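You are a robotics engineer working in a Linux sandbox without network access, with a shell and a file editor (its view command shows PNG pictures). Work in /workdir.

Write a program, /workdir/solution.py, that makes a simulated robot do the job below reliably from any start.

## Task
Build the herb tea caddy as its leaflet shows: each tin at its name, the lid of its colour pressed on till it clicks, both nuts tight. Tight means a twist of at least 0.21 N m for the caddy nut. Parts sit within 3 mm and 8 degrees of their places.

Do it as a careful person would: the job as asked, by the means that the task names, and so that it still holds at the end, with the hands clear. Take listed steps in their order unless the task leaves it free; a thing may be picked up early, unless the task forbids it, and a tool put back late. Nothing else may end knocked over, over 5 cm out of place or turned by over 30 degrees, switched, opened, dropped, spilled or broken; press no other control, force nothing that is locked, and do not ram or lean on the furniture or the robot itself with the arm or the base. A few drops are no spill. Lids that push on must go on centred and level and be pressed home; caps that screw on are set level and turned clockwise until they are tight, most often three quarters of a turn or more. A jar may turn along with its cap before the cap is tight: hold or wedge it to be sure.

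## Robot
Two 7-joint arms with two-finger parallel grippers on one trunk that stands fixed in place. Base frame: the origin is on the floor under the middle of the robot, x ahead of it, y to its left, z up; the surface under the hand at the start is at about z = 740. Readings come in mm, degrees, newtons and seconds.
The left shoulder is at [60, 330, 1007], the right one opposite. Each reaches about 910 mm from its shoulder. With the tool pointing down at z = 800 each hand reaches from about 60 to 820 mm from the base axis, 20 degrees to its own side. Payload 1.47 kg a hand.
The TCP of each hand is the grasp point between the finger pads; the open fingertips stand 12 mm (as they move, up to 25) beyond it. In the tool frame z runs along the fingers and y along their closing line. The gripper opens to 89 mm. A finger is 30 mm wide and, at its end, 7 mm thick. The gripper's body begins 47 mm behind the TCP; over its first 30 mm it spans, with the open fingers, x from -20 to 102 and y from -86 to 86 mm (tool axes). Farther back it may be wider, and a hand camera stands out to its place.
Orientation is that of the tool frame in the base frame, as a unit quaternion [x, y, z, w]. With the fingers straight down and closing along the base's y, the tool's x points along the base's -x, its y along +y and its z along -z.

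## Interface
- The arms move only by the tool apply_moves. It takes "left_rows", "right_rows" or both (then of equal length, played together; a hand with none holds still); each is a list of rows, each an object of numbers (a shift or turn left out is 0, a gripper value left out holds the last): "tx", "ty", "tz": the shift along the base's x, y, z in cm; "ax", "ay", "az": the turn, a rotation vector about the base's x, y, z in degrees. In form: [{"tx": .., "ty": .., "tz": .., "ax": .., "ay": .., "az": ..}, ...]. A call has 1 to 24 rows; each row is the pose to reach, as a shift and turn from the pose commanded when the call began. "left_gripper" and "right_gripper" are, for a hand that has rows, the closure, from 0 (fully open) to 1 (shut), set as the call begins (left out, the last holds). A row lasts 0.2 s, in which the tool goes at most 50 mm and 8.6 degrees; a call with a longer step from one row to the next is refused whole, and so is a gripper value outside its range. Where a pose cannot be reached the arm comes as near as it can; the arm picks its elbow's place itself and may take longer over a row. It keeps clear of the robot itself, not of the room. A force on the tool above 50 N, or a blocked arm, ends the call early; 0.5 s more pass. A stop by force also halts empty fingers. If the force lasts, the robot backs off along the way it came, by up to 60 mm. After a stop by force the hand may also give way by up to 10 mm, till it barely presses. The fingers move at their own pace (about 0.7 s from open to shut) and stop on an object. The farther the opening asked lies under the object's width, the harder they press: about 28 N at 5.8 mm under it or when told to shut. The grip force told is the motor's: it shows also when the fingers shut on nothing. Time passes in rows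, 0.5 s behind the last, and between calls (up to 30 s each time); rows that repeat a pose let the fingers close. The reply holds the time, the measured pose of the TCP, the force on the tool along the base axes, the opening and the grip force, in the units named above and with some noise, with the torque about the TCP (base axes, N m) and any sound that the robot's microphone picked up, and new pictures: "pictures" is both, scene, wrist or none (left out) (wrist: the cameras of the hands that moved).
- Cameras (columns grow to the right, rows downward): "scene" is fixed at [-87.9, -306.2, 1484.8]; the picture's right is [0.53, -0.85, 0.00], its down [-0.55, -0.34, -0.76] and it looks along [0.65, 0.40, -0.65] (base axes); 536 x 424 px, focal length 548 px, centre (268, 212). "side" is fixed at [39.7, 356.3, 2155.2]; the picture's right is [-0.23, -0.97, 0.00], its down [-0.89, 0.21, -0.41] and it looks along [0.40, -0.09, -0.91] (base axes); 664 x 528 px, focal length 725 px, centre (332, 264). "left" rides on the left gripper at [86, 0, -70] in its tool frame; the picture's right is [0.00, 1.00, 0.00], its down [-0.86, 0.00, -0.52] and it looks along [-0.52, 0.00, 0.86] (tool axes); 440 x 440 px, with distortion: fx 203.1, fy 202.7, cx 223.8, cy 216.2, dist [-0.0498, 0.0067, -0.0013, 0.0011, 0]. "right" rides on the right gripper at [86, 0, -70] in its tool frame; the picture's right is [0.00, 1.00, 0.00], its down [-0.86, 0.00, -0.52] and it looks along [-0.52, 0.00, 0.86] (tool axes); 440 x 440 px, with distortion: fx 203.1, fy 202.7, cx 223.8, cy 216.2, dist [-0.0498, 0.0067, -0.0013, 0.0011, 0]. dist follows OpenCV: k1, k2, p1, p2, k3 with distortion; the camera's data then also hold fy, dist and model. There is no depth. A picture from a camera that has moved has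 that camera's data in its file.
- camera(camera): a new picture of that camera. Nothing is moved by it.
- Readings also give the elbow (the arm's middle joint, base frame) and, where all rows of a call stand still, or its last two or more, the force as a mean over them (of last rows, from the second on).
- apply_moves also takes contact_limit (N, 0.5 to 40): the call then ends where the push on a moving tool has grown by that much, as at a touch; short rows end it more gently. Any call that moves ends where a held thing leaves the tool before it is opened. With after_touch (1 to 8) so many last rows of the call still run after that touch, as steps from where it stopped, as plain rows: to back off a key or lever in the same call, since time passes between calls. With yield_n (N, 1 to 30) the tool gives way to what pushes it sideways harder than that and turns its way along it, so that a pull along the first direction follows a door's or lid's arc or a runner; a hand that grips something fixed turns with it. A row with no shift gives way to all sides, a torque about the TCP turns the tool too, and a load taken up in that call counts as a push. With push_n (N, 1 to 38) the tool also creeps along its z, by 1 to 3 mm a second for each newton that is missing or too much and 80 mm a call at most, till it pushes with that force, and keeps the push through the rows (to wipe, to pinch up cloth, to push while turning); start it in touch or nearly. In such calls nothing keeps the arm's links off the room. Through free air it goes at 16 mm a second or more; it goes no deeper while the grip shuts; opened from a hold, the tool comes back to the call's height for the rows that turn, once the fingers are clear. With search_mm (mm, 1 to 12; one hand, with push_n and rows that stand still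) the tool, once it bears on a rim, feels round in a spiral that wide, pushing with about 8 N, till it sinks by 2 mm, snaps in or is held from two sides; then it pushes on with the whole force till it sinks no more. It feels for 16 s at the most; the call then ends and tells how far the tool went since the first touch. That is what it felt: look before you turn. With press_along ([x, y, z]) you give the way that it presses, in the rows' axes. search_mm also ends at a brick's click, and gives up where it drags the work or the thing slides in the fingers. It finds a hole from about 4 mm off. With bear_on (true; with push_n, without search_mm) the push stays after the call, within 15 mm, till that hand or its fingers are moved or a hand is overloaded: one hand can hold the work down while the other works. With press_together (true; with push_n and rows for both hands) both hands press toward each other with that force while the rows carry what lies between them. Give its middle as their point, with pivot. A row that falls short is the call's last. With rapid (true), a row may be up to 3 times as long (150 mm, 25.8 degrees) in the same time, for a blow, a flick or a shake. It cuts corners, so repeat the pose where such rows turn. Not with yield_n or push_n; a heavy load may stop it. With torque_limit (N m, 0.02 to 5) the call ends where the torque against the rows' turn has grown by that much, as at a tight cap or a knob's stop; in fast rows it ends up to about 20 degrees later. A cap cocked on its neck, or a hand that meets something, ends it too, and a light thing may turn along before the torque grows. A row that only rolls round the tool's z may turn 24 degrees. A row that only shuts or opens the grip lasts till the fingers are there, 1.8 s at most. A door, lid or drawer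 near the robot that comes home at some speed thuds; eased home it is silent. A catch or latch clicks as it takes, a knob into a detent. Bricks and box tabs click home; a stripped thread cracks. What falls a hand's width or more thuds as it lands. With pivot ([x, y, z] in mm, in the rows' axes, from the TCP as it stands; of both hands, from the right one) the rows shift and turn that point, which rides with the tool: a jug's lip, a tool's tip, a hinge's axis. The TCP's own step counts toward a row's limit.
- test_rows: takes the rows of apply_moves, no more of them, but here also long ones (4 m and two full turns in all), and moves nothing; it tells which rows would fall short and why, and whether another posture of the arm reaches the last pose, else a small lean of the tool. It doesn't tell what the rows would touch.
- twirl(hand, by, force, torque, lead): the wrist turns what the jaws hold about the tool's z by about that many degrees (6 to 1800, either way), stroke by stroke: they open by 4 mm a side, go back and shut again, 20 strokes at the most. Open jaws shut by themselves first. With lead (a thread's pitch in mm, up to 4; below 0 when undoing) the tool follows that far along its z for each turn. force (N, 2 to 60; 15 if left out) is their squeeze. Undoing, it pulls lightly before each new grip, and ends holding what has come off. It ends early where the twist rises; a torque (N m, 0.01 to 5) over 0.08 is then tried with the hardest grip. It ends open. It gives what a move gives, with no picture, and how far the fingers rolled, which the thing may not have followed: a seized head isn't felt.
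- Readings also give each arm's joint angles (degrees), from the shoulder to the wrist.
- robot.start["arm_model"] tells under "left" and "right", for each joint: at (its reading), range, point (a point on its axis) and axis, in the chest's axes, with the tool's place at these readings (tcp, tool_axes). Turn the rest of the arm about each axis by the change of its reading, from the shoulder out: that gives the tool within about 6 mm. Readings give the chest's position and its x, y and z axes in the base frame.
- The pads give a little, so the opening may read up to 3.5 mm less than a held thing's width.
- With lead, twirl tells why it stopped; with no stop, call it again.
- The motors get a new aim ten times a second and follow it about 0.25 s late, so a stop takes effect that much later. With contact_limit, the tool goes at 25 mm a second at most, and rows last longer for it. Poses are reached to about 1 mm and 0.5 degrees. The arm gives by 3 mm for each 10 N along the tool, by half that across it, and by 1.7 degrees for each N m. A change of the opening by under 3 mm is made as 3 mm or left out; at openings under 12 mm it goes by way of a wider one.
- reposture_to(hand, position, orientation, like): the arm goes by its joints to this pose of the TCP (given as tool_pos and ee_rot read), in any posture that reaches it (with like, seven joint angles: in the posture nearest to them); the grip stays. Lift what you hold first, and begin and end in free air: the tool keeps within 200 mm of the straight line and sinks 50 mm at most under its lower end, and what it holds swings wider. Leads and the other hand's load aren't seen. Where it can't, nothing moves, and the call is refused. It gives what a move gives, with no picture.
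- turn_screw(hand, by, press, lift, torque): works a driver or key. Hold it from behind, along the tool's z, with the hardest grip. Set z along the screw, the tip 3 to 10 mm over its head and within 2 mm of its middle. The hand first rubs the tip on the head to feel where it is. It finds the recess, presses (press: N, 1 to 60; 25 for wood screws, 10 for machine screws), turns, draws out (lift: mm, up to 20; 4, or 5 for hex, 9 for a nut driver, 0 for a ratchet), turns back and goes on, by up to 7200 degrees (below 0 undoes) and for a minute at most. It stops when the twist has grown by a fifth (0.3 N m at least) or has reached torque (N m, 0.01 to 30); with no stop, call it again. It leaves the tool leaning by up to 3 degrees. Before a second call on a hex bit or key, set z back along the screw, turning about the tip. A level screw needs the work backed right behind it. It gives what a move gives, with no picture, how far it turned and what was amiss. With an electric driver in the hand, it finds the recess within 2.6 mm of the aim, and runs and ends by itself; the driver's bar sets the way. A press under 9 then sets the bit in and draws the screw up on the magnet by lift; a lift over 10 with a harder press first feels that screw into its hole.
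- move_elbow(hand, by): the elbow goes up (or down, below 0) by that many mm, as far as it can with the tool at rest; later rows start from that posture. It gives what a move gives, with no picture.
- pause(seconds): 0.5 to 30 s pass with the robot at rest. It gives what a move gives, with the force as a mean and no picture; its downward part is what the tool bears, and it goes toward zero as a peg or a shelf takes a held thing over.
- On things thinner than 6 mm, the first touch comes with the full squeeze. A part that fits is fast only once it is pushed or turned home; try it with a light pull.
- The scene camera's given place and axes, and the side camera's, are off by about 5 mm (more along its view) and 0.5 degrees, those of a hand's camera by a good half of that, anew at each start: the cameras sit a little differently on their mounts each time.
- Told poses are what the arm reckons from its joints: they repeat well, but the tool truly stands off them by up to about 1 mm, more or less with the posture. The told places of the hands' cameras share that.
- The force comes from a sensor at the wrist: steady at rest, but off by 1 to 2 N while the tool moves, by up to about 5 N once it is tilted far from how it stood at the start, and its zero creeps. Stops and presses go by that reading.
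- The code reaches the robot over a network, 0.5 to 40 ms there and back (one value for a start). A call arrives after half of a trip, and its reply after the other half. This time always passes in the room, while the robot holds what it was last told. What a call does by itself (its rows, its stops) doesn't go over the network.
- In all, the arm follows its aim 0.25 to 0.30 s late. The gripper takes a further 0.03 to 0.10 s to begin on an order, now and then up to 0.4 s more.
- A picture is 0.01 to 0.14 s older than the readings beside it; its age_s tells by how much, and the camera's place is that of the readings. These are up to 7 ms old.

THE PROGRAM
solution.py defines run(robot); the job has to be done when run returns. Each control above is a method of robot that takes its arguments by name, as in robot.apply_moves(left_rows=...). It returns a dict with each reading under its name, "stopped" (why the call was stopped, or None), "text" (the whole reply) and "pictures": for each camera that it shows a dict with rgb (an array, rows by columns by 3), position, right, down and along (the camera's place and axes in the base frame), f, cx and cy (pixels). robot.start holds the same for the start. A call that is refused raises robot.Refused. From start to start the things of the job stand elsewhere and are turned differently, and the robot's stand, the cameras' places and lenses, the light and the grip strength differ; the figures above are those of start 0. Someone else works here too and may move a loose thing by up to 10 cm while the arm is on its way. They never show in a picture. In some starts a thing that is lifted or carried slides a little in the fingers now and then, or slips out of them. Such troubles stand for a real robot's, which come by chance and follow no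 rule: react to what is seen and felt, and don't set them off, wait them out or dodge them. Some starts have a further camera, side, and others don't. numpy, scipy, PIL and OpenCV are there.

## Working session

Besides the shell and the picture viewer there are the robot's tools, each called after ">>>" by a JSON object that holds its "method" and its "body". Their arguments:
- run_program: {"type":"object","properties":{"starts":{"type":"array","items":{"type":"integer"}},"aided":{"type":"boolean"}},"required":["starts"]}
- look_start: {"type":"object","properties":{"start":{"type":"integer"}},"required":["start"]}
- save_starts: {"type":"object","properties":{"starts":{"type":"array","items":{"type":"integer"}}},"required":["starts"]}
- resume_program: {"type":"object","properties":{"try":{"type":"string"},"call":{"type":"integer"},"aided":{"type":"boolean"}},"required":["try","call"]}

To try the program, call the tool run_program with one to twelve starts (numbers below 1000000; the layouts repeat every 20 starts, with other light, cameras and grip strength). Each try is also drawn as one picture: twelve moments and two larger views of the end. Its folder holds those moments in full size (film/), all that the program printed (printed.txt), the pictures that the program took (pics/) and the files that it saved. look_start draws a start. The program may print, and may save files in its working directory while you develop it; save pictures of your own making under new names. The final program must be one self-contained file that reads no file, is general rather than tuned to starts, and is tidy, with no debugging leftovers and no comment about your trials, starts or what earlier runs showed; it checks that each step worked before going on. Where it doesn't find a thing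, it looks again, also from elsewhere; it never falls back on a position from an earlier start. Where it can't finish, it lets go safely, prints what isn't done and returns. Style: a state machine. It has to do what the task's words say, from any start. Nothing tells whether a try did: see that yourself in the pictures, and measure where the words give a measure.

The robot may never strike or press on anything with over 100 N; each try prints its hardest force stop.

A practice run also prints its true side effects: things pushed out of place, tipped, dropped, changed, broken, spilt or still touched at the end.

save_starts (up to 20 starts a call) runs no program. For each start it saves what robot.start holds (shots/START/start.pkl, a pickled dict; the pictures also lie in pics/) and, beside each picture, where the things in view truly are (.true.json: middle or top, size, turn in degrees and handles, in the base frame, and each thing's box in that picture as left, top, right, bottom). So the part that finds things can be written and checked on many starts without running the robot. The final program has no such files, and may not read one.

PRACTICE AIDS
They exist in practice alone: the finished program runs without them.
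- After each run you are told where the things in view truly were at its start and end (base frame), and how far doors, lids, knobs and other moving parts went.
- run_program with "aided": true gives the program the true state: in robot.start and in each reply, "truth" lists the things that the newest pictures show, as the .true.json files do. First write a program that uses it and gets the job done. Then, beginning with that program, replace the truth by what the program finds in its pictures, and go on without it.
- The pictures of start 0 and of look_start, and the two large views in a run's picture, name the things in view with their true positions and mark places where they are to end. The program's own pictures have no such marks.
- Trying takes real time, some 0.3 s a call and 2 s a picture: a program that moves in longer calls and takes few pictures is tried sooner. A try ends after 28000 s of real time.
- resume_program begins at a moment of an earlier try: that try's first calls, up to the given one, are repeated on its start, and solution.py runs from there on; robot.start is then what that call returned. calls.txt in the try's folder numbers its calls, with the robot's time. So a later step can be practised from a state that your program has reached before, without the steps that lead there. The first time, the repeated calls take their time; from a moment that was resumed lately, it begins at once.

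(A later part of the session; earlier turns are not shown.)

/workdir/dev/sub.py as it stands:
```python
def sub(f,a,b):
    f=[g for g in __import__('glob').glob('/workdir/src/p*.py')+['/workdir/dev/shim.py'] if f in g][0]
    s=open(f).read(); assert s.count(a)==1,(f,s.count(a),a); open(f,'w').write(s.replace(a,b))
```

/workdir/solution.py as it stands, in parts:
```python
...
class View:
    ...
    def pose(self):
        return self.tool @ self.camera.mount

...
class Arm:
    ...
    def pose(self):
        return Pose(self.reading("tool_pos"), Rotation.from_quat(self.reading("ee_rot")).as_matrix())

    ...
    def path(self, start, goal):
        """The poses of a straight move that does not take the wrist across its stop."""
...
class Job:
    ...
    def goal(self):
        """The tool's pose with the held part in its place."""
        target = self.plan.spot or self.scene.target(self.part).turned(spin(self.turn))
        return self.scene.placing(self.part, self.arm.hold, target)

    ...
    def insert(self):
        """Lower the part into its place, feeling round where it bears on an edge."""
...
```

```bash
cd /workdir; cat src/p1_base.py src/p4_motion.py
```

```text
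import collections
import contextlib
import functools
import itertools
import math
import operator
from dataclasses import dataclass

import cv2
import numpy as np
from scipy.spatial.transform import Rotation

UP = np.array([0.0, 0.0, 1.0])
LEVEL = np.array([1.0, 1.0, 0.0])
FULL_GAP = 88.8
TABLE = 740.0
first_item = operator.itemgetter(0)


def unit(v):
    v = np.asarray(v, float)
    return v / np.maximum(np.linalg.norm(v, axis=-1, keepdims=True), 1e-9)


def norm(v):
    return float(np.linalg.norm(v))


def rot(vector):
    """Rotation matrix of a rotation vector in degrees."""
    return cv2.Rodrigues(np.radians(np.asarray(vector, float)))[0]


def rotvec(matrix):
    return Rotation.from_matrix(matrix).as_rotvec(degrees=True)


def spin(degrees):
    return rot(UP * degrees)


def angle(a, b):
    return math.degrees(math.atan2(norm(cross(a, b)), np.dot(a, b)))


def wrap(degrees, period=360.0):
    return (degrees + period / 2) % period - period / 2


def heading(v):
    return math.degrees(math.atan2(v[1], v[0]))


def cross(a, b):
    return np.array([a[1] * b[2] - a[2] * b[1], a[2] * b[0] - a[0] * b[2], a[0] * b[1] - a[1] * b[0]])


def swing(a, b):
    """The shortest rotation that takes direction a to direction b."""
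    axis = cross(a, b)
    if norm(axis) < 1e-7:
        axis = cross(a, [1.0, 0.3, 0.1])
    return rot(axis / norm(axis) * angle(a, b))


class Pose:
    """A rigid frame: place p and axes R (as columns)."""

    def __init__(self, p=(0, 0, 0), R=None):
        self.p = np.array(p, float)
        self.R = np.eye(3) if R is None else np.array(R, float)

    def __matmul__(self, other):
        return Pose(self.p + self.R @ other.p, self.R @ other.R)

    def inverse(self):
        return Pose(-self.p @ self.R, self.R.T)

    def out(self, points):
        return np.asarray(points, float) @ self.R.T + self.p

    def into(self, points):
        return (np.asarray(points, float) - self.p) @ self.R

    def shifted(self, shift):
        return Pose(self.p + shift, self.R)

    def at_height(self, z):
        return Pose(self.p * LEVEL + UP * z, self.R)

    def turned(self, matrix, about=None):
        about = self.p if about is None else about
        return Pose(about + matrix @ (self.p - about), matrix @ self.R)

    def toward(self, other, share):
        return self.turned(rot(rotvec(other.R @ self.R.T) * share)).shifted((other.p - self.p) * share)

    def apart(self, other):
        """The distance to the other pose, with each degree of turn counted as a millimetre."""
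        return norm(self.p - other.p) + norm(rotvec(self.R @ other.R.T))

    @property
    def x(self):
        return self.R[:, 0]

    @property
    def y(self):
        return self.R[:, 1]

    @property
    def z(self):
        return self.R[:, 2]


def downward(yaw):
    """Tool axes with the fingers down and the camera looking toward the heading yaw."""
    return spin(yaw) @ np.diag([-1.0, 1.0, -1.0])


def tip_length(gap):
    """How far the fingertips stand beyond the TCP at this opening."""
    return math.sqrt(55.0 ** 2 - (35.5 - (FULL_GAP - gap) / 2) ** 2) - 30.0


# ---------------------------------------------------------------- arms

class Trouble(Exception):
    """A step did not go as planned."""


class Lost(Trouble):
    """The part does not lie as it was thought to."""


class Link:
    """The robot and its newest readings."""

    def __init__(self, robot):
        self.robot, self.reply = robot, robot.start

    def ask(self, control, **arguments):
        try:
            return getattr(self.robot, control)(**arguments)
        except self.robot.Refused as refusal:
            raise Trouble(f"{control} was refused: {refusal}") from None

    def act(self, control, **arguments):
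        self.reply = self.ask(control, **arguments)
        return self.reply


class Arm:
    """An arm with its hand and camera.

    held is the part in its fingers, hold that part's pose and width its width there. aim is the commanded
    pose, from which the rows of a move count, and rest the force that the wrist reads in free air.
    """

    WRIST, WRIST_OFFSET, STRETCH = 247.0, 76.0, 644.0
    ROWS = 22
    GIVE = 0.5

    def __init__(self, link, name):
        self.link, self.name, self.side = link, name, 1 if name == "left" else -1
        self.shoulder = link.reply["chest position"] + np.array([60.0, 330.0 * self.side, 0.0])
        pictures = link.reply["pictures"]
        if name not in pictures:
            pictures = link.ask("camera", camera=name)["pictures"]
        self.camera = Camera(pictures[name], self.pose)
        self.held = self.hold = self.width = None
        self.aim, self.rest = self.pose, self.reading("force")

    def reading(self, key):
        return np.array(self.link.reply[f"{self.name}_{key}"], float)

    @property
    def pose(self):
        return Pose(self.reading("tool_pos"), Rotation.from_quat(self.reading("ee_rot")).as_matrix())

    @property
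    def gap(self):
        return float(self.reading("finger_gap"))

    @property
    def square(self):
        """Whether the held part lies flat between the fingers."""
        return self.held.shape.round or self.gap < self.width + 2

    @property
    def load(self):
        return self.reading("force") - self.rest

    @property
    def cramped(self):
        """Whether the upper arm leans back, or a joint that rolls is far from its middle."""
        angles = self.reading("joint angles")
        return angles[1] < -20 or (np.abs(angles[[0, 2, 4]]) > (120, 120, 150)).any()

    def look(self):
        picture = self.link.ask("camera", camera=self.name)["pictures"][self.name]
        return View(self.camera, picture["rgb"], self.pose, gripper_solids(self.gap)[:-2])

    def radial(self, point):
        return unit((point - self.shoulder) * LEVEL)

    def leaning(self, point, lean):
        """The direction that leans so far from straight down, away from the shoulder."""
        return self.radial(point) * math.sin(math.radians(lean)) - UP * math.cos(math.radians(lean))

    def posed(self, point, way, twist):
        """The tool at this point with its fingers that way. The wrist's stop lies at twist 0 and 360."""
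        return Pose(point, swing(-UP, way) @ downward(heading(point - self.shoulder) + twist))

    def twist(self, pose):
        return (heading(swing(pose.z, -UP) @ -pose.x) - heading(pose.p - self.shoulder)) % 360

    def slack(self, pose):
        """How much farther the arm could stretch at this pose."""
        wrist = pose.p - self.WRIST * pose.z - self.shoulder
        return self.STRETCH - norm(wrist - self.WRIST_OFFSET * unit(wrist - pose.z * (wrist @ pose.z)))

    def reaches(self, pose):
        return (self.slack(pose) > 0 and abs(self.twist(pose) - 180) < 150
                and norm((pose.p - self.shoulder) * LEVEL) > 230)

    def drawn_in(self, pose):
        """The pose, brought toward the shoulder as far as it takes to reach it."""
        return pose.shifted(self.radial(pose.p) * min(0.0, 1.2 * self.slack(pose)))

    def path(self, start, goal):
        """The poses of a straight move that does not take the wrist across its stop."""
        first, last = self.twist(start), self.twist(goal)
        if abs(first - 180) > 150:
            wrist = 180 + self.side * self.reading("joint angles")[6]
            first = wrist + wrap(first - wrist)
        turn = rotvec(swing(start.z, goal.z))

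        def between(share):
            return self.posed(start.p + (goal.p - start.p) * share, rot(turn * share) @ start.z,
                              first + (last - first) * share)

        shares = np.linspace(0, 1, 17)
        rows = np.cumsum([0] + [1e-6 + max(norm(b.p - a.p) / 40, norm(rotvec(b.R @ a.R.T)) / 7)
                                for a, b in itertools.pairwise(map(between, shares))])
        steps = np.linspace(0, rows[-1], 1 + math.ceil(rows[-1]))
        return [between(share) for share in np.interp(steps[1:], rows, shares)]

    def rows(self, poses):
        steps = [[*(pose.p - self.aim.p) / 10, *rotvec(pose.R @ self.aim.R.T)] for pose in poses]
        return [dict(zip(("tx", "ty", "tz", "ax", "ay", "az"), map(float, step))) for step in steps]

    def play(self, poses, gap=None, free=False, **options):
        """Move through the poses. Tells whether a limit given in the options ended the move.

        A move that ends in free air shows where the aim truly lies and what the wrist reads unloaded.
        """
        if gap is not None:
            options[f"{self.name}_gripper"] = float(np.clip(1 - gap / FULL_GAP, 0, 1))
        for first in range(0, len(poses), self.ROWS):
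            way = [self.aim] + poses[first:first + self.ROWS]
            stopped = self.link.act("apply_moves", **{f"{self.name}_rows": self.rows(way[1:])}, **options)["stopped"]
            self.aim, pose = way[-1], self.pose
            if stopped:
                passed = [a.toward(b, k / 8) for a, b in itertools.pairwise(way) for k in range(9)]
                self.aim = pose if "the measured one" in stopped else min(passed, key=pose.apart)
            elif free:
                self.aim = self.aim.toward(pose, 0.25 if self.aim.apart(pose) < 2 else 1.0)
                self.rest = self.reading("force")
            elif "push_n" in options:
                self.aim = self.aim.at_height(pose.p[2] - self.GIVE * self.load[2])
            if self.held:
                self.held.pose = pose @ self.hold
                if gap is None and self.gap < self.width - 5:
                    raise Trouble(f"the {self.held.name} left the fingers")
            if stopped and ("asked" in stopped or "search_mm" in options):
                return True
            if stopped:
                raise Trouble(stopped)
        return False

    def move(self, goal, gap=None):
        """Go straight to a goal in free air."""
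        for _ in range(3):
            self.play(self.path(self.aim, goal) + [goal], gap, free=True)
            if self.pose.apart(goal) < 2:
                return
        if self.pose.apart(goal) > 6:
            raise Trouble(f"the {self.name} arm fell short")

    def unfold(self):
        """Go from the parking place to a posture in which all joints have room, if there is a way."""
        ready = self.posed(self.shoulder + [520, 0, 0], -UP, 180)
        with contextlib.suppress(Trouble):
            self.link.act("move_elbow", hand=self.name, by=300)
            self.link.act("reposture_to", hand=self.name, position=ready.p.tolist(), like=[0, 20, 0, 95, 0, 65, 0],
                          orientation=Rotation.from_matrix(ready.R).as_quat().tolist())
        self.aim = self.pose

    def withdraw(self, way, far):
        """Draw the hand that way into free air, gently at first."""
        self.play([self.aim.shifted(way * min(far, d)) for d in (4, 10, 20, 35, 52, far, far)], free=True)

    def feel(self, goal, limit, step=2.5):
        """Go slowly toward the goal. Tells whether a touch ended the move."""
        count = math.ceil(self.aim.apart(goal) / step + 0.01)
        return self.play([self.aim.toward(goal, (k + 1) / count) for k in range(count)], contact_limit=limit)

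    def bear_down(self, poses, push, **options):
        """Go through the poses at whatever height keeps up the push."""
        self.play([pose.at_height(self.aim.p[2]) for pose in poses], push_n=push, press_along=[0, 0, -1], **options)

    def grip(self, gap):
        """Set the opening and wait till the fingers stand still."""
        self.play([self.aim] * 2, gap)
        for _ in range(2):
            if abs(self.gap - gap) < 3.5 or self.reading("finger_force") > 12:
                return
            self.play([self.aim] * 3, gap)

    def wrench(self, torque):
        """Turn what lies between the fingers a little. Tells whether it has withstood the torque."""
        text = self.link.act("twirl", hand=self.name, by=20, force=40, torque=torque)["text"]
        self.aim = self.pose
        return "rose to the torque" in text
```

```bash
cd /workdir; cat src/p2_shapes.py
```

```text
# ---------------------------------------------------------------- shapes

class Solid:
    """A block given by its half sizes or, with round=True, a drum about its z."""

    def __init__(self, centre, half, round=False, turn=(0, 0, 0)):
        self.pose = Pose(centre, rot(turn))
        self.half = np.array(half, float)
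        self.round = round

    def distance(self, points):
        q = np.abs(self.pose.into(points))
        if self.round:
            q = np.stack([np.hypot(q[..., 0], q[..., 1]), q[..., 2]], -1) - self.half[1:]
        else:
            q = q - self.half
        return np.linalg.norm(np.maximum(q, 0), axis=-1) + np.minimum(q.max(-1), 0)

    def hides(self, eye, points, margin):
        """Whether the solid, grown by margin, lies between the eye and each point."""
        start = self.pose.into(eye)
        ray = self.pose.into(points) - start + 1e-9
        half = np.maximum(self.half + margin, 0.01)
        one, two = (-half - start) / ray, (half - start) / ray
        enter, leave = np.minimum(one, two).max(-1), np.maximum(one, two).min(-1)
        if self.round:
            a, b = (ray[:, :2] ** 2).sum(-1), ray[:, :2] @ start[:2]
            root = np.sqrt(np.maximum(b * b - a * (start[:2] @ start[:2] - half[0] ** 2), 0))
            enter, leave = np.maximum(enter, (-b - root) / a), np.minimum(leave, (-b + root) / a)
        return (enter < leave) & (enter < 1) & (leave > 0)

    def skin(self, spacing):
        """Points spread over the surface."""
        steps = [np.linspace(-h, h, max(2, math.ceil(2 * h / spacing) + 1)) for h in self.half]
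        grid = np.stack(np.meshgrid(*steps), -1).reshape(-1, 3)
        grid = grid[(np.abs(grid) > self.half - 1e-6).any(1)]
        if self.round:
            grid[:, :2] = unit(grid[:, :2]) * np.abs(grid[:, :2]).max(1, keepdims=True)
        return self.pose.out(grid)


def block(x, y, z):
    """A block from its three spans; a single number stands for a span about zero."""
    spans = np.array([(-s, s) if np.isscalar(s) else s for s in (x, y, z)], float)
    return Solid(spans.mean(1), np.abs(spans[:, 1] - spans[:, 0]) / 2)


def drum(radius, low, high, x=0.0):
    return Solid((x, 0, (low + high) / 2), (radius, radius, (high - low) / 2), round=True)


def line(a, b, spacing=5.0):
    """Edge marks along a line: rows of point, direction and whether it is a bright streak."""
    a, b = np.array(a, float), np.array(b, float)
    count = max(2, round(norm(b - a) / spacing))
    shares = (np.arange(count)[:, None] + 1) / (count + 1)
    return np.hstack([a + (b - a) * shares, np.tile(unit(b - a), (count, 1)), 0 * shares])


def ring(radius, z, count=32, x=0.0, streak=False):
    a = np.arange(count) * 2 * math.pi / count
    cos, sin = np.cos(a), np.sin(a)
    return np.stack([x + radius * cos, radius * sin, z + 0 * a, -sin, cos, 0 * a, streak + 0 * a], 1)


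def rectangle(x, y, z, spacing=5.0):
    corners = [(x[0], y[0], z), (x[1], y[0], z), (x[1], y[1], z), (x[0], y[1], z)]
    return np.vstack([line(corners[i - 1], corners[i], spacing) for i in range(4)])


SIGNS = (-1, 1)
UPRIGHT, ON_END, ON_SIDE = (0, 0, 0), (0, 90, 0), (90, 0, 0)


class Shape:
    """A kind of thing, with its origin in the middle of its top and its z up.

    solids give its bulk, marks its visible edges and paint its colours. rests lists the ways it
    may lie, each as a turn, the period of its looks about the vertical and how far it may lean.
    A part has a width between the fingers, and a divider has slots, given by points within them.
    """

    def __init__(self, solids, marks=(), paint=(), rests=(), width=None, slots=()):
        self.solids, self.paint, self.rests, self.width, self.slots = solids, paint, rests, width, slots
        self.marks = np.vstack([np.zeros((0, 7)), *marks])
        corners = np.vstack([s.skin(1000) for s in solids])
        self.radius = float(np.linalg.norm(corners, axis=1).max())
        self.skin = np.vstack([s.skin(max(6, min(self.radius / 12, s.half.max() * 0.7))) for s in solids])
        self.height = -float(corners[:, 2].min())
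        self.round = solids[0].round
        self.spots = [(colour, s.skin(max(5, s.half.max() / 5))) for colour, s in paint]

    def edges(self, eye):
        """The marks, and the outlines that its drums show to this eye."""
        found = [self.marks]
        for s in self.solids if self.round else ():
            radius, far = s.half[0], max(norm(eye[:2]), s.half[0] + 0.1)
            for sign in SIGNS:
                way = spin(heading(eye) + sign * math.degrees(math.acos(radius / far)))[:, 0]
                foot = s.pose.p + way * radius
                found.append(line(foot - UP * s.half[2], foot + UP * s.half[2], 4.0))
        return np.vstack(found)


CELLS = {"pink": (60, 30), "green": (0, 30), "yellow": (-60, 30),
         "orange": (60, -30), "purple": (0, -30), "blue": (-60, -30)}
BOX_HEIGHT, BOX_DEPTH = 49.7, 37.0
STUD_X, STUD_TOP = 122.3, 20.0
FOOT_TOP = 7.0


def box_shape():
    solids = [block(102, 74, (-49, -BOX_DEPTH))]
    marks, paint = [], [("wood", block(102, 74, (-20, 0)))]
    for s in SIGNS:
        lug = block((s * 102, s * 136), 17.5, (-16, 0))
        solids += [block(102, (s * 56, s * 74), (-49, 0)), block((s * 86, s * 102), 74, (-49, 0)),
                   lug, drum(3, 0, STUD_TOP, s * STUD_X)]
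        paint.append(("wood", lug))
        marks += [line((-102, s * 74, 0), (102, s * 74, 0), 7),
                  line((s * 136, -17.5, 0), (s * 136, 17.5, 0))]
        for t in SIGNS:
            marks += [line((s * 102, t * 20, 0), (s * 102, t * 74, 0)),
                      line((s * 86, t * 5, 0), (s * 86, t * 56, 0)),
                      line((s * 103, t * 17.5, 0), (s * 136, t * 17.5, 0))]
    for colour, (x, y) in CELLS.items():
        near, far = math.copysign(61, y), math.copysign(73, y)
        paint.append((colour, block((x - 24, x + 24), (near + y / 20, far - y / 20), (0, 1.2))))
        marks.append(line((x - 26, math.copysign(56, y), 0), (x + 26, math.copysign(56, y), 0)))
        if colour != "orange":
            marks.append(line((x - 26, near, 1.2), (x + 26, near, 1.2), 7))
            marks += [line((x + s * 26, near, 1.2), (x + s * 26, far, 1.2), 4) for s in SIGNS]
    return Shape(solids, marks, paint, [(UPRIGHT, 360, 0)])


def divider_shape(half, top_slots):
    body = block(half, 4, (-36.5, 0))
    cuts = [-half] + [x + s * 4.3 for x in top_slots for s in SIGNS] + [half]
    marks = [rectangle(span, (-4, 4), 0, 4) for span in zip(cuts[::2], cuts[1::2])]
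    for s in SIGNS:
        marks.append(line((-half, s * 4, -36.5), (half, s * 4, -36.5), 8))
        marks += [line((t * half, s * 4, -36.5), (t * half, s * 4, 0)) for t in SIGNS]
        marks += [line((x, s * 4, -18), (x, s * 4, 0)) for x in cuts[1:-1]]
        if not top_slots:
            marks += [line((t * 4.3, s * 4, -36.5), (t * 4.3, s * 4, -18)) for t in SIGNS]
    paint = [("pale", block(half, 4, (-2, 0))), ("pale", body)]
    slots = [(x, 0, z - (0 if top_slots else 18.5)) for x in top_slots or (0,) for z in (-6, -9, -12)]
    return Shape([body], marks, paint, [(UPRIGHT, 180, 0), (ON_SIDE, 360, 25)], 8.0, slots)


def tin_shape(colour):
    body, neck = drum(23, -60, -8), drum(21.4, -8, 0)
    marks = [ring(20.5, -0.3, 40, streak=True), ring(23, -60), ring(23, -8.5, 24)]
    paint = [(colour, body), ("tinted", drum(18, -1, 0))]
    shape = Shape([body, neck], marks, paint, [(UPRIGHT, 0, 15), (ON_END, 360, 0)], 45.8)
    lower = drum(23, -60, -36).skin(6)
    shape.spots = [(colour, lower[lower[:, 2] < -37]), shape.spots[1], ("plain", ring(21.5, -4)[:, :3])]
    return shape


def lid_shape(colour):
    body = drum(24.4, -14, 0)
    marks = [ring(24.0, -0.3, 48), ring(24.4, -14)]
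    return Shape([body], marks, [(colour, body)], [(UPRIGHT, 0, 15), (ON_END, 180, 0)], 49.0)


def nut_shape():
    body = drum(13.8, -8.9, 0)
    marks = [ring(13.9, 0, 40), ring(13.8, -8.9), ring(3.3, 0, 12)]
    return Shape([body, drum(8, -14, -8.9)], marks, [("brass", body)], [(UPRIGHT, 0, 0), (ON_END, 180, 0)], 27.3)


def handle_shape():
    grip, foot = block(66, 9, (-14, 0)), -76.0
    solids, marks = [grip], []
    for s in SIGNS:
        solids += [block((s * 100, s * 136), 16, (-82, foot)),
                   Solid((s * 85.2, 0, -39.6), (2, 8.6, 39), turn=(0, -s * 21.3, 0))]
        marks += [rectangle((s * 100, s * 136), (-16, 16), foot, 4),
                  ring(3.3, foot, 10, s * STUD_X)]
        marks += [line((s * x, -8.6, -2.5), (s * x, 8.6, -2.5), 4) for x in (66.3, 71.3)]
        marks += [line((-64, s * 9, z), (64, s * 9, z), 7) for z in (-1.5, -12.5)]
        marks += [line((s * 101, t * 8.6, foot), (s * 72.5, t * 8.6, -3), 7) for t in SIGNS]
    return Shape(solids, marks, [("wood", grip)], [(UPRIGHT, 180, 0), ((95, 0, 0), 360, 8)], 18.0)


def leaflet_shape():
    """A card that leans back, toward its x. Its origin is the middle of its lower edge."""
    card = Pose(R=rot((0, 30, 0)))

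    def patch(y, z, half):
        return Solid(card.out((0, y, z)), half, turn=(0, 30, 0))

    corners = card.out([(0, -212, 0), (0, 212, 0), (0, 212, 302), (0, -212, 302)])
    pictures = [(152, 35, 28), (25, 40, 38), (-127, 40, 44)]
    pictures += [(y, 118, 32) for y in (152, 51, -51, -152)]
    solids = [Solid(card.out((2, 0, 151)), (2, 212, 151), turn=(0, 30, 0)),
              block((20, 150), 208, (-5, 20))]
    marks = [line(corners[i - 1], corners[i], 10) for i in range(4)]
    paint = [("tinted", patch(y, z, (6, half, 12))) for y, z, half in pictures]
    return Shape(solids, marks, paint, [((0, 0, -40), 80, 0)])


def mat_shape(x, y):
    body = block(x, y, (-9, 0))
    return Shape([body], [rectangle((-x, x), (-y, y), 0, 8)], [("mat", body)], [(UPRIGHT, 180, 0)])


def stands_shape(half):
    """The small blocks between which a divider stands at first."""
    solids = [block((x - 8, x + 8), 13, (-36.5, -23)) for x in (-0.64 * half, 0.64 * half)]
    return Shape(solids)


def gripper_solids(gap):
    """The hand in the tool's frame, from the fingertips to the wrist."""
    tip, side = tip_length(gap), gap / 2
    solids = []
    for s in SIGNS:
        solids += [block(15, (s * side, s * (side + 7)), (tip - 8, tip)),
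                   block(15, (s * side, s * (side + 14)), (tip - 43, tip - 8)),
                   block(17, (s * side, s * (side + 24)), (tip - 52, tip - 43)),
                   block(17, (s * side, s * (side + 33)), (tip - 65, tip - 52)),
                   block(20, (s * 10, s * (side + 42)), (-85, min(-40, tip - 62)))]
    return solids + [block((-30, 22), 54, (-170, -47)), drum(52, -300, -170), block((22, 102), 22, (-112, -57))]


@functools.cache
def hand_shape(gap):
    return Shape(gripper_solids(gap))


def hand(tool, gap):
    return Thing("hand", hand_shape(round(gap)), tool)


class Thing:
    """A shape at a pose, with the views that have shown it there."""

    def __init__(self, name, shape, pose=None):
        self.name, self.shape, self.pose = name, shape, pose
        self.views = []
        self.skinned = (None, None, None)

    def at(self, pose):
        return Thing(self.name, self.shape, pose)

    def distance(self, points):
        local = self.pose.into(points)
        return np.min([s.distance(local) for s in self.shape.solids], axis=0)

    def hides(self, eye, points, margin):
        hidden = np.zeros(len(points), bool)
        rays, toward = unit(points - eye), self.pose.p - eye
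        near = toward @ toward - (rays @ toward) ** 2 < (self.shape.radius + 5) ** 2
        if near.any():
            eye, local = self.pose.into(eye), self.pose.into(points[near])
            hidden[near] = np.any([s.hides(eye, local, margin) for s in self.shape.solids], axis=0)
        return hidden

    def surface(self):
        """Points on its surface, and the lowest and highest corner of the box round them."""
        if self.skinned[0] is not self.pose:
            skin = self.pose.out(self.shape.skin)
            self.skinned = (self.pose, skin, np.array([skin.min(0), skin.max(0)]))
        return self.skinned[1:]

    def clearance(self, other, most):
        """The room between the two things, counted up to most."""
        for a, b in ((self, other), (other, self)):
            (skin, bounds), (low, high) = a.surface(), b.surface()[1]
            if (bounds[0] > high + most).any() or (bounds[1] < low - most).any():
                break
            near = skin[((skin > low - max(most, 0)) & (skin < high + max(most, 0))).all(1)]
            if len(near):
                most = min(most, b.distance(near).min())
        return most

    @property
    def bottom(self):
        return self.surface()[1][0, 2]

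    @property
    def middle(self):
        return self.pose.p - self.pose.z * self.shape.height / 2

    @property
    def flipped(self):
        """Its pose with top and bottom exchanged."""
        return self.pose.turned(rot(self.pose.x * 180), self.middle)

    @property
    def tilt(self):
        return angle(self.pose.z, UP)
```

```bash
cd /workdir; cat src/p3_vision.py; cat build.py
```

```text
# ---------------------------------------------------------------- pictures

# Middle hue, half range of hues, least and greatest saturation.
COLOURS = {"pink": (340, 24, 0.13, 0.85), "green": (110, 38, 0.25, 1.1),
           "yellow": (50, 14, 0.44, 1.1), "orange": (22, 14, 0.50, 1.1),
           "purple": (274, 26, 0.22, 1.1), "blue": (223, 19, 0.30, 1.1),
           "wood": (25, 14, 0.33, 1.1), "pale": (40, 12, 0.20, 0.80),
           "brass": (48, 16, 0.25, 1.1), "tinted": (0, 360, 0.27, 1.1),
           "mat": (160, 55, 0.07, 0.36), "plain": (0, 360, -1.0, 0.30),
           "ground": (0, 360, -1.0, 0.42)}


def ramp(value, width):
    return np.clip(0.5 + value / width, 0, 1)


def sample(image, pixels, method=cv2.INTER_LINEAR):
    grid = np.asarray(pixels, np.float32)
    return cv2.remap(image, grid if grid.ndim == 3 else grid[:, None], None, method)


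class Camera:
    """A hand camera: its lens, its place on the tool and its colour balance."""

    def __init__(self, picture, tool):
        axes = Rotation.from_matrix(np.array([picture["right"], picture["down"], picture["along"]], float).T)
        self.mount = tool.inverse() @ Pose(picture["position"], axes.as_matrix())
        self.focal = np.array([picture["f"], picture.get("fy", picture["f"])])
        self.centre = np.array([picture["cx"], picture["cy"]])
        self.dist = np.array(picture.get("dist", [0] * 5), float)
        self.rows, self.columns = picture["rgb"].shape[:2]
        grid = np.stack(np.meshgrid(np.arange(0, self.columns, 4), np.arange(0, self.rows, 4)), -1)
        flat = cv2.undistortPoints((grid.reshape(-1, 1, 2) + 1.5 - self.centre) / self.focal,
                                   np.eye(3), self.dist)[:, 0]
        self.rays = np.column_stack([flat, np.ones(len(flat))])
        self.balance = np.ones(3, np.float32)

    def take_balance(self, pictures):
        """Make the brighter of the greyish surfaces in these pictures neutral."""
        pixels = np.vstack([cv2.blur(p, (5, 5))[:self.rows * 3 // 4:3, ::3].reshape(-1, 3) for p in pictures])
        top, low = pixels.max(1).astype(float), pixels.min(1)
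        grey = (top - low < 0.25 * top) & (top > 50) & (top < 240)
        if grey.sum() > 200:
            pixels = pixels[grey & (top >= np.median(top[grey]))].astype(np.float32)
            self.balance = 1 / np.median(pixels / pixels.mean(1, keepdims=True), axis=0)

    def project(self, local):
        depth = local[..., 2]
        x, y = (local[..., i] / np.maximum(depth, 1.0) for i in (0, 1))
        k1, k2, p1, p2, k3 = self.dist
        r = np.minimum(x * x + y * y, 9.0)
        bent = np.stack([x * k + 2 * p1 * x * y + p2 * (r + 2 * x * x),
                         y * k + p1 * (r + 2 * y * y) + 2 * p2 * x * y], -1)
        return np.where(depth[..., None] > 15, np.clip(bent * self.focal + self.centre, -99, 999), -99)


class View:
    """A picture of a hand camera, with the tool's pose and the solids of its fingers."""

    def __init__(self, camera, rgb, tool, fingers):
        self.camera, self.rgb, self.tool, self.fingers = camera, rgb, tool, fingers
        self.image = cv2.GaussianBlur(self.rgb.astype(np.float32), (0, 0), 0.7)
        self.maps = {}

    @property
    def pose(self):
        return self.tool @ self.camera.mount

    def project(self, points):
        return self.camera.project(self.pose.into(points))

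    def colour(self, name):
        """How much each pixel has this colour, from 0 to 1."""
        if "hsv" not in self.maps:
            smooth = cv2.GaussianBlur(self.image, (0, 0), 0.7) * self.camera.balance
            self.maps["hsv"] = cv2.split(cv2.cvtColor(smooth + 3, cv2.COLOR_RGB2HSV))
        if name not in self.maps:
            hue, saturation, value = self.maps["hsv"]
            middle, half, least, most = COLOURS[name]
            self.maps[name] = (ramp(half - np.abs(wrap(hue - middle)), 8) * ramp(value - 24, 12)
                               * ramp(saturation - least, 0.08) * ramp(most - saturation, 0.08))
        return self.maps[name]

    def hidden(self, points, things, margin=2.0):
        eye = self.pose.p
        local, lens = self.tool.into(points), self.camera.mount.p
        return np.any([s.hides(lens, local, 0.8) for s in self.fingers]
                      + [t.hides(eye, points, margin) for t in things], axis=0)

    def shows(self, points, thing, others):
        """Which of these points of the thing can be seen."""
        u = self.project(points)
        seen = (u > 5).all(1) & (u < np.subtract(self.rgb.shape[1::-1], 6)).all(1)
        if seen.any():
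            inside = points[seen]
            ahead = inside + unit(self.pose.p - inside) * 1.5
            hidden = self.hidden(ahead, others, 0.0) | self.hidden(ahead + (ahead - inside) * 5, others)
            seen[seen] = ~(hidden | thing.hides(self.pose.p, inside, -0.6))
        return seen

    def open_pixels(self, things):
        """1 where the picture shows neither the hand nor any of the things."""
        camera, far = self.camera, self.pose.out(self.camera.rays * 2000)
        if "hand" not in self.maps:
            self.maps["hand"] = self.hidden(far, [])
        for thing in things:
            if thing.pose not in self.maps:
                self.maps[thing.pose] = thing.hides(self.pose.p, far, 1.0)
        clear = ~np.any([self.maps[key] for key in ["hand"] + [t.pose for t in things]], axis=0)
        clear = clear.reshape(-1, math.ceil(camera.columns / 4)).astype(np.float32)
        return cv2.resize(clear, (camera.columns, camera.rows))

    def edges(self, marks, reach):
        """Look across each mark for the edge, up to reach pixels off.

        Gives the pixels found, the directions across the marks and where an edge was there.
        """
        u = self.project(marks[:, :3])
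        along = unit(self.project(marks[:, :3] + marks[:, 3:6] * 0.5) - u)
        across = along[:, ::-1] * [-1, 1]
        steps = np.arange(-reach - 2.5, reach + 2.51, 0.25)
        grid = u[:, None] + steps[:, None] * across[:, None]
        profile = sum(sample(self.image, grid + k * along[:, None], cv2.INTER_CUBIC)
                      for k in (-1.2, 0, 1.2)) / 3
        white = profile.min(2)
        strength = np.where(marks[:, 6:] > 0, white[:, 8:-8] - (white[:, :-16] + white[:, 16:]) / 2,
                            np.linalg.norm(profile[:, 10:-6] - profile[:, 6:-10], axis=2))
        left, middle, right = strength[:, :-2], strength[:, 1:-1], strength[:, 2:]
        offsets = steps[9:-9]
        merit = np.where((middle >= left) & (middle > right), middle, 0)
        best = np.argmax(merit * np.exp(-0.8 * (offsets / reach) ** 2), axis=1)
        a, b, c = (v[np.arange(len(best)), best] for v in (left, middle, right))
        offset = offsets[best] + np.clip(0.125 * (a - c) / (a - 2 * b + c - 1e-6), -0.2, 0.2)
        return u + offset[:, None] * across, across, merit[np.arange(len(best)), best] > 6


# ---------------------------------------------------------------- fitting shapes to pictures

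# How far a pose may be off: three shifts in mm, then three turns in degrees.
LOOSE = (20, 20, 10, 10, 10, 10)
STANDING = (20, 20, 5, 0.1, 0.1, 10)
RESTING = (20, 20, 3, 0.5, 0.5, 10)
SEATED = (10, 10, 0.3, 0.3, 0.3, 3)
SLIDING = (20, 20, 0.02, 0.01, 0.01, 10)
HELD_OUT = (3, 3, 3, 4, 4, 4)
HELD_ASKEW = (2, 1, 3, 12, 4, 2)
HELD_FAST = (0.5, 0.2, 0.5, 0.1, 0.3, 0.1)
HELD_LOOSELY = (0.7, 0.2, 4, 0.1, 2, 0.1)
HELD_LEVEL = (0.05, 0.05, 4, 0.05, 0.05, 0.05)
COARSE, FINE = (6, 4, 3, 2, 1.5), (3, 2, 1.5, 1.5)
# The merits from which a thing counts as found, no other views are taken and no other pose is tried.
FOUND, LIKELY, SURE = 0.18, 0.3, 0.42


def visible_marks(thing, view, others):
    marks = thing.shape.edges(thing.pose.into(view.pose.p))
    marks = np.hstack([thing.pose.out(marks[:, :3]), marks[:, 3:6] @ thing.pose.R.T, marks[:, 6:]])
    return marks[view.shows(marks[:, :3], thing, others)]


def fit(things, views, others, slack, reaches=FINE, axes=np.eye(3), camera=None):
    """Move the things, within the slack along these axes, till their edges match the views.

    With camera, that camera's place on its tool is adjusted along with them.
    """
    count = 6 * len(things)
    spread = np.array(list(slack) * len(things) + ([3, 3, 3, 0.5, 0.5, 0.5] if camera else []), float)
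    moved = np.zeros(len(spread))
    for reach in reaches:
        slopes, misses = [], []
        for k, thing in enumerate(things):
            rest = list(others) + things[:k] + things[k + 1:]
            for view in views:
                marks = visible_marks(thing, view, rest)
                if len(marks) < 4:
                    continue
                found, across, good = view.edges(marks, reach)
                points, found, across = marks[good, :3], found[good], across[good]
                now = view.project(points)
                pull = np.stack([((view.project(points + d * 0.1) - now) * across).sum(1) * 10
                                 for d in np.eye(3)], 1)
                slope = np.zeros((len(points), len(spread)))
                turn = np.radians(np.cross(points - thing.pose.p, pull))
                slope[:, 6 * k:6 * k + 6] = np.hstack([pull @ axes, turn @ axes])
                if view.camera is camera:
                    eye = view.pose
                    turn = np.radians(np.cross(points - eye.p, pull))
                    slope[:, count:] = -np.hstack([pull @ eye.R, turn @ eye.R])
                slopes.append(slope)
                misses.append(((found - now) * across).sum(1))
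        if not slopes:
            return
        slope, miss, step = np.vstack(slopes), np.concatenate(misses), 0 * moved
        for scale in (reach, reach / 2, reach / 4, reach / 4):
            weighted = slope.T / (1 + ((miss - slope @ step) / scale) ** 2) / max(1, reach / 2) ** 2
            step = np.linalg.solve(weighted @ slope + np.diag(spread ** -2),
                                   weighted @ miss - moved / spread ** 2)
        moved += step
        for thing, part in zip(things, step.reshape(-1, 6)):
            turn = rot(axes @ part[3:])
            if thing.shape.round:
                turn = swing(thing.pose.z, turn @ thing.pose.z)
            thing.pose = thing.pose.turned(turn).shifted(axes @ part[:3])
        if camera:
            camera.mount = camera.mount @ Pose(step[-6:-3], rot(step[-3:]))


def evidence(thing, views, others):
    """The share of its edges and of its colours that show where the thing is thought to be.

    The edges along each of its axes are counted apart, so that the many long ones cannot make up for the ends.
    """
    hits, counts, spots = np.zeros(3), np.zeros(3), {}
    for view in views:
        marks = visible_marks(thing, view, others)
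        if len(marks) < 4:
            continue
        found, _, good = view.edges(marks, 2.5)
        good &= np.linalg.norm(found - view.project(marks[:, :3]), axis=1) < 1.0
        ways = np.abs(marks[:, 3:6] @ thing.pose.R).argmax(1)
        hits += np.bincount(ways[good], minlength=3)
        counts += np.bincount(ways, minlength=3)
        for colour, points in thing.shape.spots:
            points = thing.pose.out(points)
            points = points[view.shows(points, thing, others)]
            if len(points):
                spots.setdefault(colour, []).append(sample(view.colour(colour), view.project(points)))
    chief = thing.shape.spots[0][0]
    shares = [np.vstack(values).mean() if colour == chief else 0.3 + 0.7 * np.vstack(values).mean()
              for colour, values in spots.items()]
    if not shares:
        return 0.0, 0.0
    weights = np.sqrt(counts)
    edges = np.prod(((hits + 0.5) / (counts + 2)) ** (weights / weights.sum()))
    return edges, math.prod(shares) ** (1 / len(shares))


def merit(thing, views, others):
    edges, colours = evidence(thing, views, others)
    return edges * colours


def calibrate(camera, things, views, slack):
    """Find the camera's true place on its tool by the things in these views, from several first guesses."""
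    mount, poses, results = camera.mount, [thing.pose for thing in things], []
    own = [view for view in views if view.camera is camera]
    for shift in [0 * UP] + [spin(a)[:, 0] * (9 if a % 60 else 4.5) for a in range(0, 360, 30)]:
        camera.mount, trials = mount.shifted(shift), list(map(Thing.at, things, poses))
        for reaches in ((8, 6, 4, 3), (3, 2, 1.5)):
            fit(trials, views, [], slack, reaches, camera=camera)
        results.append((sum(evidence(trial, own, [])[0] for trial in trials), camera.mount, trials))
    _, camera.mount, trials = max(results, key=first_item)
    fit(trials, views, [], slack, camera=camera)
    for thing, trial in zip(things, trials):
        thing.pose = trial.pose


def shows_underside(part, view, others):
    """Whether the upper face of a lid or a nut has the dark ring of its underside, and is not smooth."""
    body = part.shape.solids[0]
    face = part.pose.shifted(-part.pose.z * 2 * body.half[2] * (part.tilt > 90))
    rings = np.array([face.out(ring(body.half[0] - inward, 0, 24)[:, :3]) for inward in range(8, 0, -1)])
    seen = view.shows(rings[-1], part, others)
    if seen.sum() < 16:
        return part.tilt > 90
    light = sample(view.image, view.project(rings))[:, seen].sum(2) + 1
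    return np.percentile((np.minimum.accumulate(light) / light).min(0), 20) < 0.73


def slots_filled(divider, views):
    """How much of the divider's colour the views show where its slots should be."""
    points = divider.pose.out(divider.shape.slots)
    return np.mean([sample(view.colour("pale"), view.project(points)) for view in views])


def poses_near(thing, flips):
    """Other poses from which a fit may come out better."""
    pose, foot = thing.pose, thing.pose.out(-UP * thing.shape.height)
    ways = [spin(heading(pose.y) + a)[:, 0] for a in range(0, 360, 90)]
    poses = [pose.shifted(way * 7) for way in ways]
    if thing.shape.round and thing.tilt < 45:
        poses += [pose.turned(swing(pose.z, UP), about) for about in (foot, pose.p)]
        poses += [pose.turned(rot(way * 10), foot) for way in ways]
    if not thing.shape.round and thing.tilt > 45:
        poses += [pose.turned(rot(pose.x * s * 10), about) for s in SIGNS for about in (foot, pose.p)]
    return poses + [thing.flipped] * flips


class Search:
    """Views laid over each other on level planes, to find a thing by its outline and colours.

    A thing that may have fallen can lean, and lie the other way up or at the table's very edge.
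    """

    def __init__(self, thing, views, others, low, high, fallen):
        self.thing, self.shape, self.views, self.others = thing, thing.shape, views, others
        self.cell = max(3.0, self.shape.radius / 40)
        self.open = [view.open_pixels(others) for view in views]
        self.ground = np.stack(np.meshgrid(*(np.arange(a, b, self.cell) for a, b in zip(low, high))), -1)
        self.planes, self.fallen = {}, fallen
        self.enough = 1.5 * SURE if fallen else SURE
        self.table = self.table_top()

    def table_top(self):
        """1 within the outline of the largest stretches of bare table or mat."""
        bare = cv2.morphologyEx(np.uint8(self.plane("ground", TABLE) > 0.5), cv2.MORPH_OPEN, np.ones((5, 5)))
        outlines = cv2.findContours(bare, cv2.RETR_EXTERNAL, cv2.CHAIN_APPROX_SIMPLE)[0]
        large = [line for line in outlines if cv2.contourArea(line) > 0.3 * max(map(cv2.contourArea, outlines))]
        top = np.zeros_like(bare)
        if large:
            cv2.fillConvexPoly(top, cv2.convexHull(np.vstack(large)), 1)
        return (cv2.dilate if self.fallen else cv2.erode)(top, np.ones([1 + 2 * round(18 / self.cell)] * 2))

    def plane(self, colour, z):
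        """How much of the colour the views show at this height, as a mean over those that see it."""
        if (colour, z) not in self.planes:
            points = np.dstack([self.ground, np.full(self.ground.shape[:2], z)]).astype(np.float32)
            total = looks = 0
            for view, clear in zip(self.views, self.open):
                u = view.project(points)
                total = total + sample(view.colour(colour) * clear, u)
                looks = looks + sample(0.7 * clear + 0.3 * view.open_pixels([]), u)
            self.planes[colour, z] = total / (looks + 0.3)
        return self.planes[colour, z]

    def match(self, lie):
        """For each place on the ground, how well the shape fits there when it lies so."""
        cells = math.ceil((self.shape.radius + 12) / self.cell)
        steps = np.arange(-cells, cells + 1) * self.cell
        patch = np.stack(np.meshgrid(steps, steps, [0.0]), -1)[:, :, 0]
        cues, scores = {}, []
        for colour, solid in self.shape.paint:
            cues.setdefault((colour, round(lie.out(solid.pose.p)[2])), []).append(solid)
        for (colour, z), solids in cues.items():
            gap = np.min([s.distance(lie.into(patch + UP * z)) for s in solids], axis=0)
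            inside, halo = gap < 0.3, (gap > self.cell) & (gap < self.cell + 8)
            if inside.sum() > 20:
                side = np.round(np.arctan2(*np.gradient(gap)) * 2 / math.pi).astype(int) % 4
                halo = halo / (1 + np.bincount(side[halo], minlength=4)[side])
                kernel = (inside / inside.sum() - halo / halo.sum()).astype(np.float32)
                scores.append(cv2.filter2D(self.plane(colour, z), -1, kernel, borderType=cv2.BORDER_CONSTANT))
        return scores[0] * np.mean([0.3 + 0.7 * score.clip(0) for score in scores[1:]] or [1.0], axis=0)

    def guesses(self, rest, floor):
        """The likeliest poses of the shape in one of its ways to lie."""
        turn, period, _ = rest
        lift = floor - (self.shape.skin @ rot(turn).T)[:, 2].min()
        step = min(20.0, 200 * self.cell / self.shape.radius)
        lie = Pose(UP * lift + rot(turn)[:, 2] * LEVEL * self.shape.height / 2, rot(turn))
        lies = [Pose(R=spin(yaw)) @ lie for yaw in np.linspace(0, period, max(1, round(period / step)), endpoint=False)]
        scores = np.array([self.match(lie) for lie in lies]) * self.table
        least = max(0.04, 0.45 * scores.max())
        for _ in range(3):
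            k, row, column = np.unravel_index(np.argmax(scores), scores.shape)
            if scores[k, row, column] < least:
                return
            place = self.ground[row, column]
            yield lies[k].shifted([*place, 0])
            scores[:, np.linalg.norm(self.ground - place, axis=2) < 0.6 * self.shape.radius] = 0

    def possible(self, thing):
        """Whether it would lie on the table there, neither in the air nor within a part."""
        if not sample(self.table, [(thing.middle[:2] - self.ground[0, 0]) / self.cell], cv2.INTER_NEAREST):
            return False
        borne = thing.bottom < TABLE + 28 or any(thing.clearance(other, 9.0) < 8 for other in self.others)
        if self.shape.width and not (borne and thing.bottom > TABLE - 12):
            return False
        share, most = (0.5, 0.2) if self.shape.round else (0.75, 0.02)
        core = thing.middle + share * (thing.surface()[0] - thing.middle)
        return all((other.distance(core) < 0).mean() < most for other in self.others if other.shape.width)

    def tried(self, starts, slack):
        """The merit and the pose of the best fit from these starts."""
        first = self.thing.at(starts[0])
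        views = [view for view in self.views if len(visible_marks(first, view, self.others)) > 12]
        best = (0.0, None)
        for start in starts:
            trial = self.thing.at(start)
            fit([trial], views, self.others, slack, COARSE)
            score = merit(trial, views, self.others)
            if score > best[0] and self.possible(trial):
                best = (score, trial.pose)
        return best

    def best(self, floor):
        """The merit and the pose of the best fit on a floor of about that height."""
        best = (0.0, None)
        for rest in self.shape.rests:
            turn, _, lean = rest
            lean = max(lean, 15 * self.fallen)
            slack = LOOSE if lean else RESTING if self.shape.width else STANDING
            found = (0.0, None)
            for pose in self.guesses(rest, floor):
                middle, axes = self.thing.at(pose).middle, (pose.x, pose.y)[:1 + (self.shape.round or self.fallen)]
                starts = [pose] + [pose.turned(rot(axis * s * lean)) for axis in axes for s in SIGNS if lean]
                if self.shape.width and not self.shape.round:
                    starts += [pose.shifted(pose.x * s * 9) for s in SIGNS]
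                if turn == ON_END:
                    starts = [pose.turned(spin(a), middle) for a in range(0, 360, 45)]
                    starts += [start.shifted(start.z * self.shape.height / 4) for start in starts]
                elif turn != UPRIGHT and self.shape.width:
                    starts += [start.turned(spin(180), middle) for start in starts]
                found = max(found, self.tried(starts, slack), key=first_item)
            while found[1]:
                best = max(best, found, key=first_item)
                flips = bool(self.shape.width) and (turn != UPRIGHT or self.fallen and self.shape.round)
                again = self.tried(poses_near(self.thing.at(found[1]), flips), slack)
                found = again if again[0] > found[0] + 0.02 else (0.0, None)
            if best[0] > self.enough and self.thing.at(best[1]).tilt < 30:
                break
        return best
import os,sys,glob,re
src=''.join(open(f).read() for f in sorted(glob.glob('/workdir/src/p[0-9]_*.py')))
if len(sys.argv)>1 and sys.argv[1]=='final':
    open('/workdir/solution.py','w').write(src)
else:
    states=re.findall(r'\n    def (\w+)\(self\):',src[src.index('-- states\n'):])
    stop=sys.argv[1] if len(sys.argv)>1 else None
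    open('/workdir/solution.py','w').write(src+f'\nSTOP_AFTER={stop!r}\nSTATES={states!r}\nORACLE={int(os.environ.get("ORACLE",0))}\nEXTRA={int(os.environ.get("EXTRA",0))}\nDROP={os.environ.get("DROP","")!r}\nONLY={os.environ.get("ONLY","")!r}\n'+open('/workdir/dev/shim.py').read())
compile(open('/workdir/solution.py').read(),'s','exec'); print(len(src.split('\n')),'lines')
```

```bash
cd /workdir; cat > /tmp/e.py <<'E'
import sys; sys.path.insert(0,'dev')
from sub import sub
sub('p6',"or arm.pose.p[2] < goal.p[2] + 5:","or arm.pose.p[2] < goal.p[2] + 8:")
E
python /tmp/e.py; python build.py; cp -r src dev/src_040; tail -c 600 solution.py
```

```text
2139 lines
en('log.pkl', 'wb'))
    j = DEV['job']
    for a in (j.left, j.right):
        print('mount', a.name, a.camera.mount.p)
    print(' ' * 2600)
    print('J', DEV.get('J'), 'rss %d MB' % (__import__('resource').getrusage(0).ru_maxrss / 1024))
    print('SUMMARY calls %d pics %d clock %.0f cpu %.0f searches %d; skipped %s; miss %s; not done %s; troubles %s' % (DEV['calls'], DEV['pics'], j.link.reply['clock'], time.process_time() - DEV['t0'], sum(s[0] == 'search' for s in DEV['states']), DEV.get('skipped'), DEV.get('miss'), [p.name for p in j.scene.parts if not p.done][:3], DEV.get('troubles')))
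```

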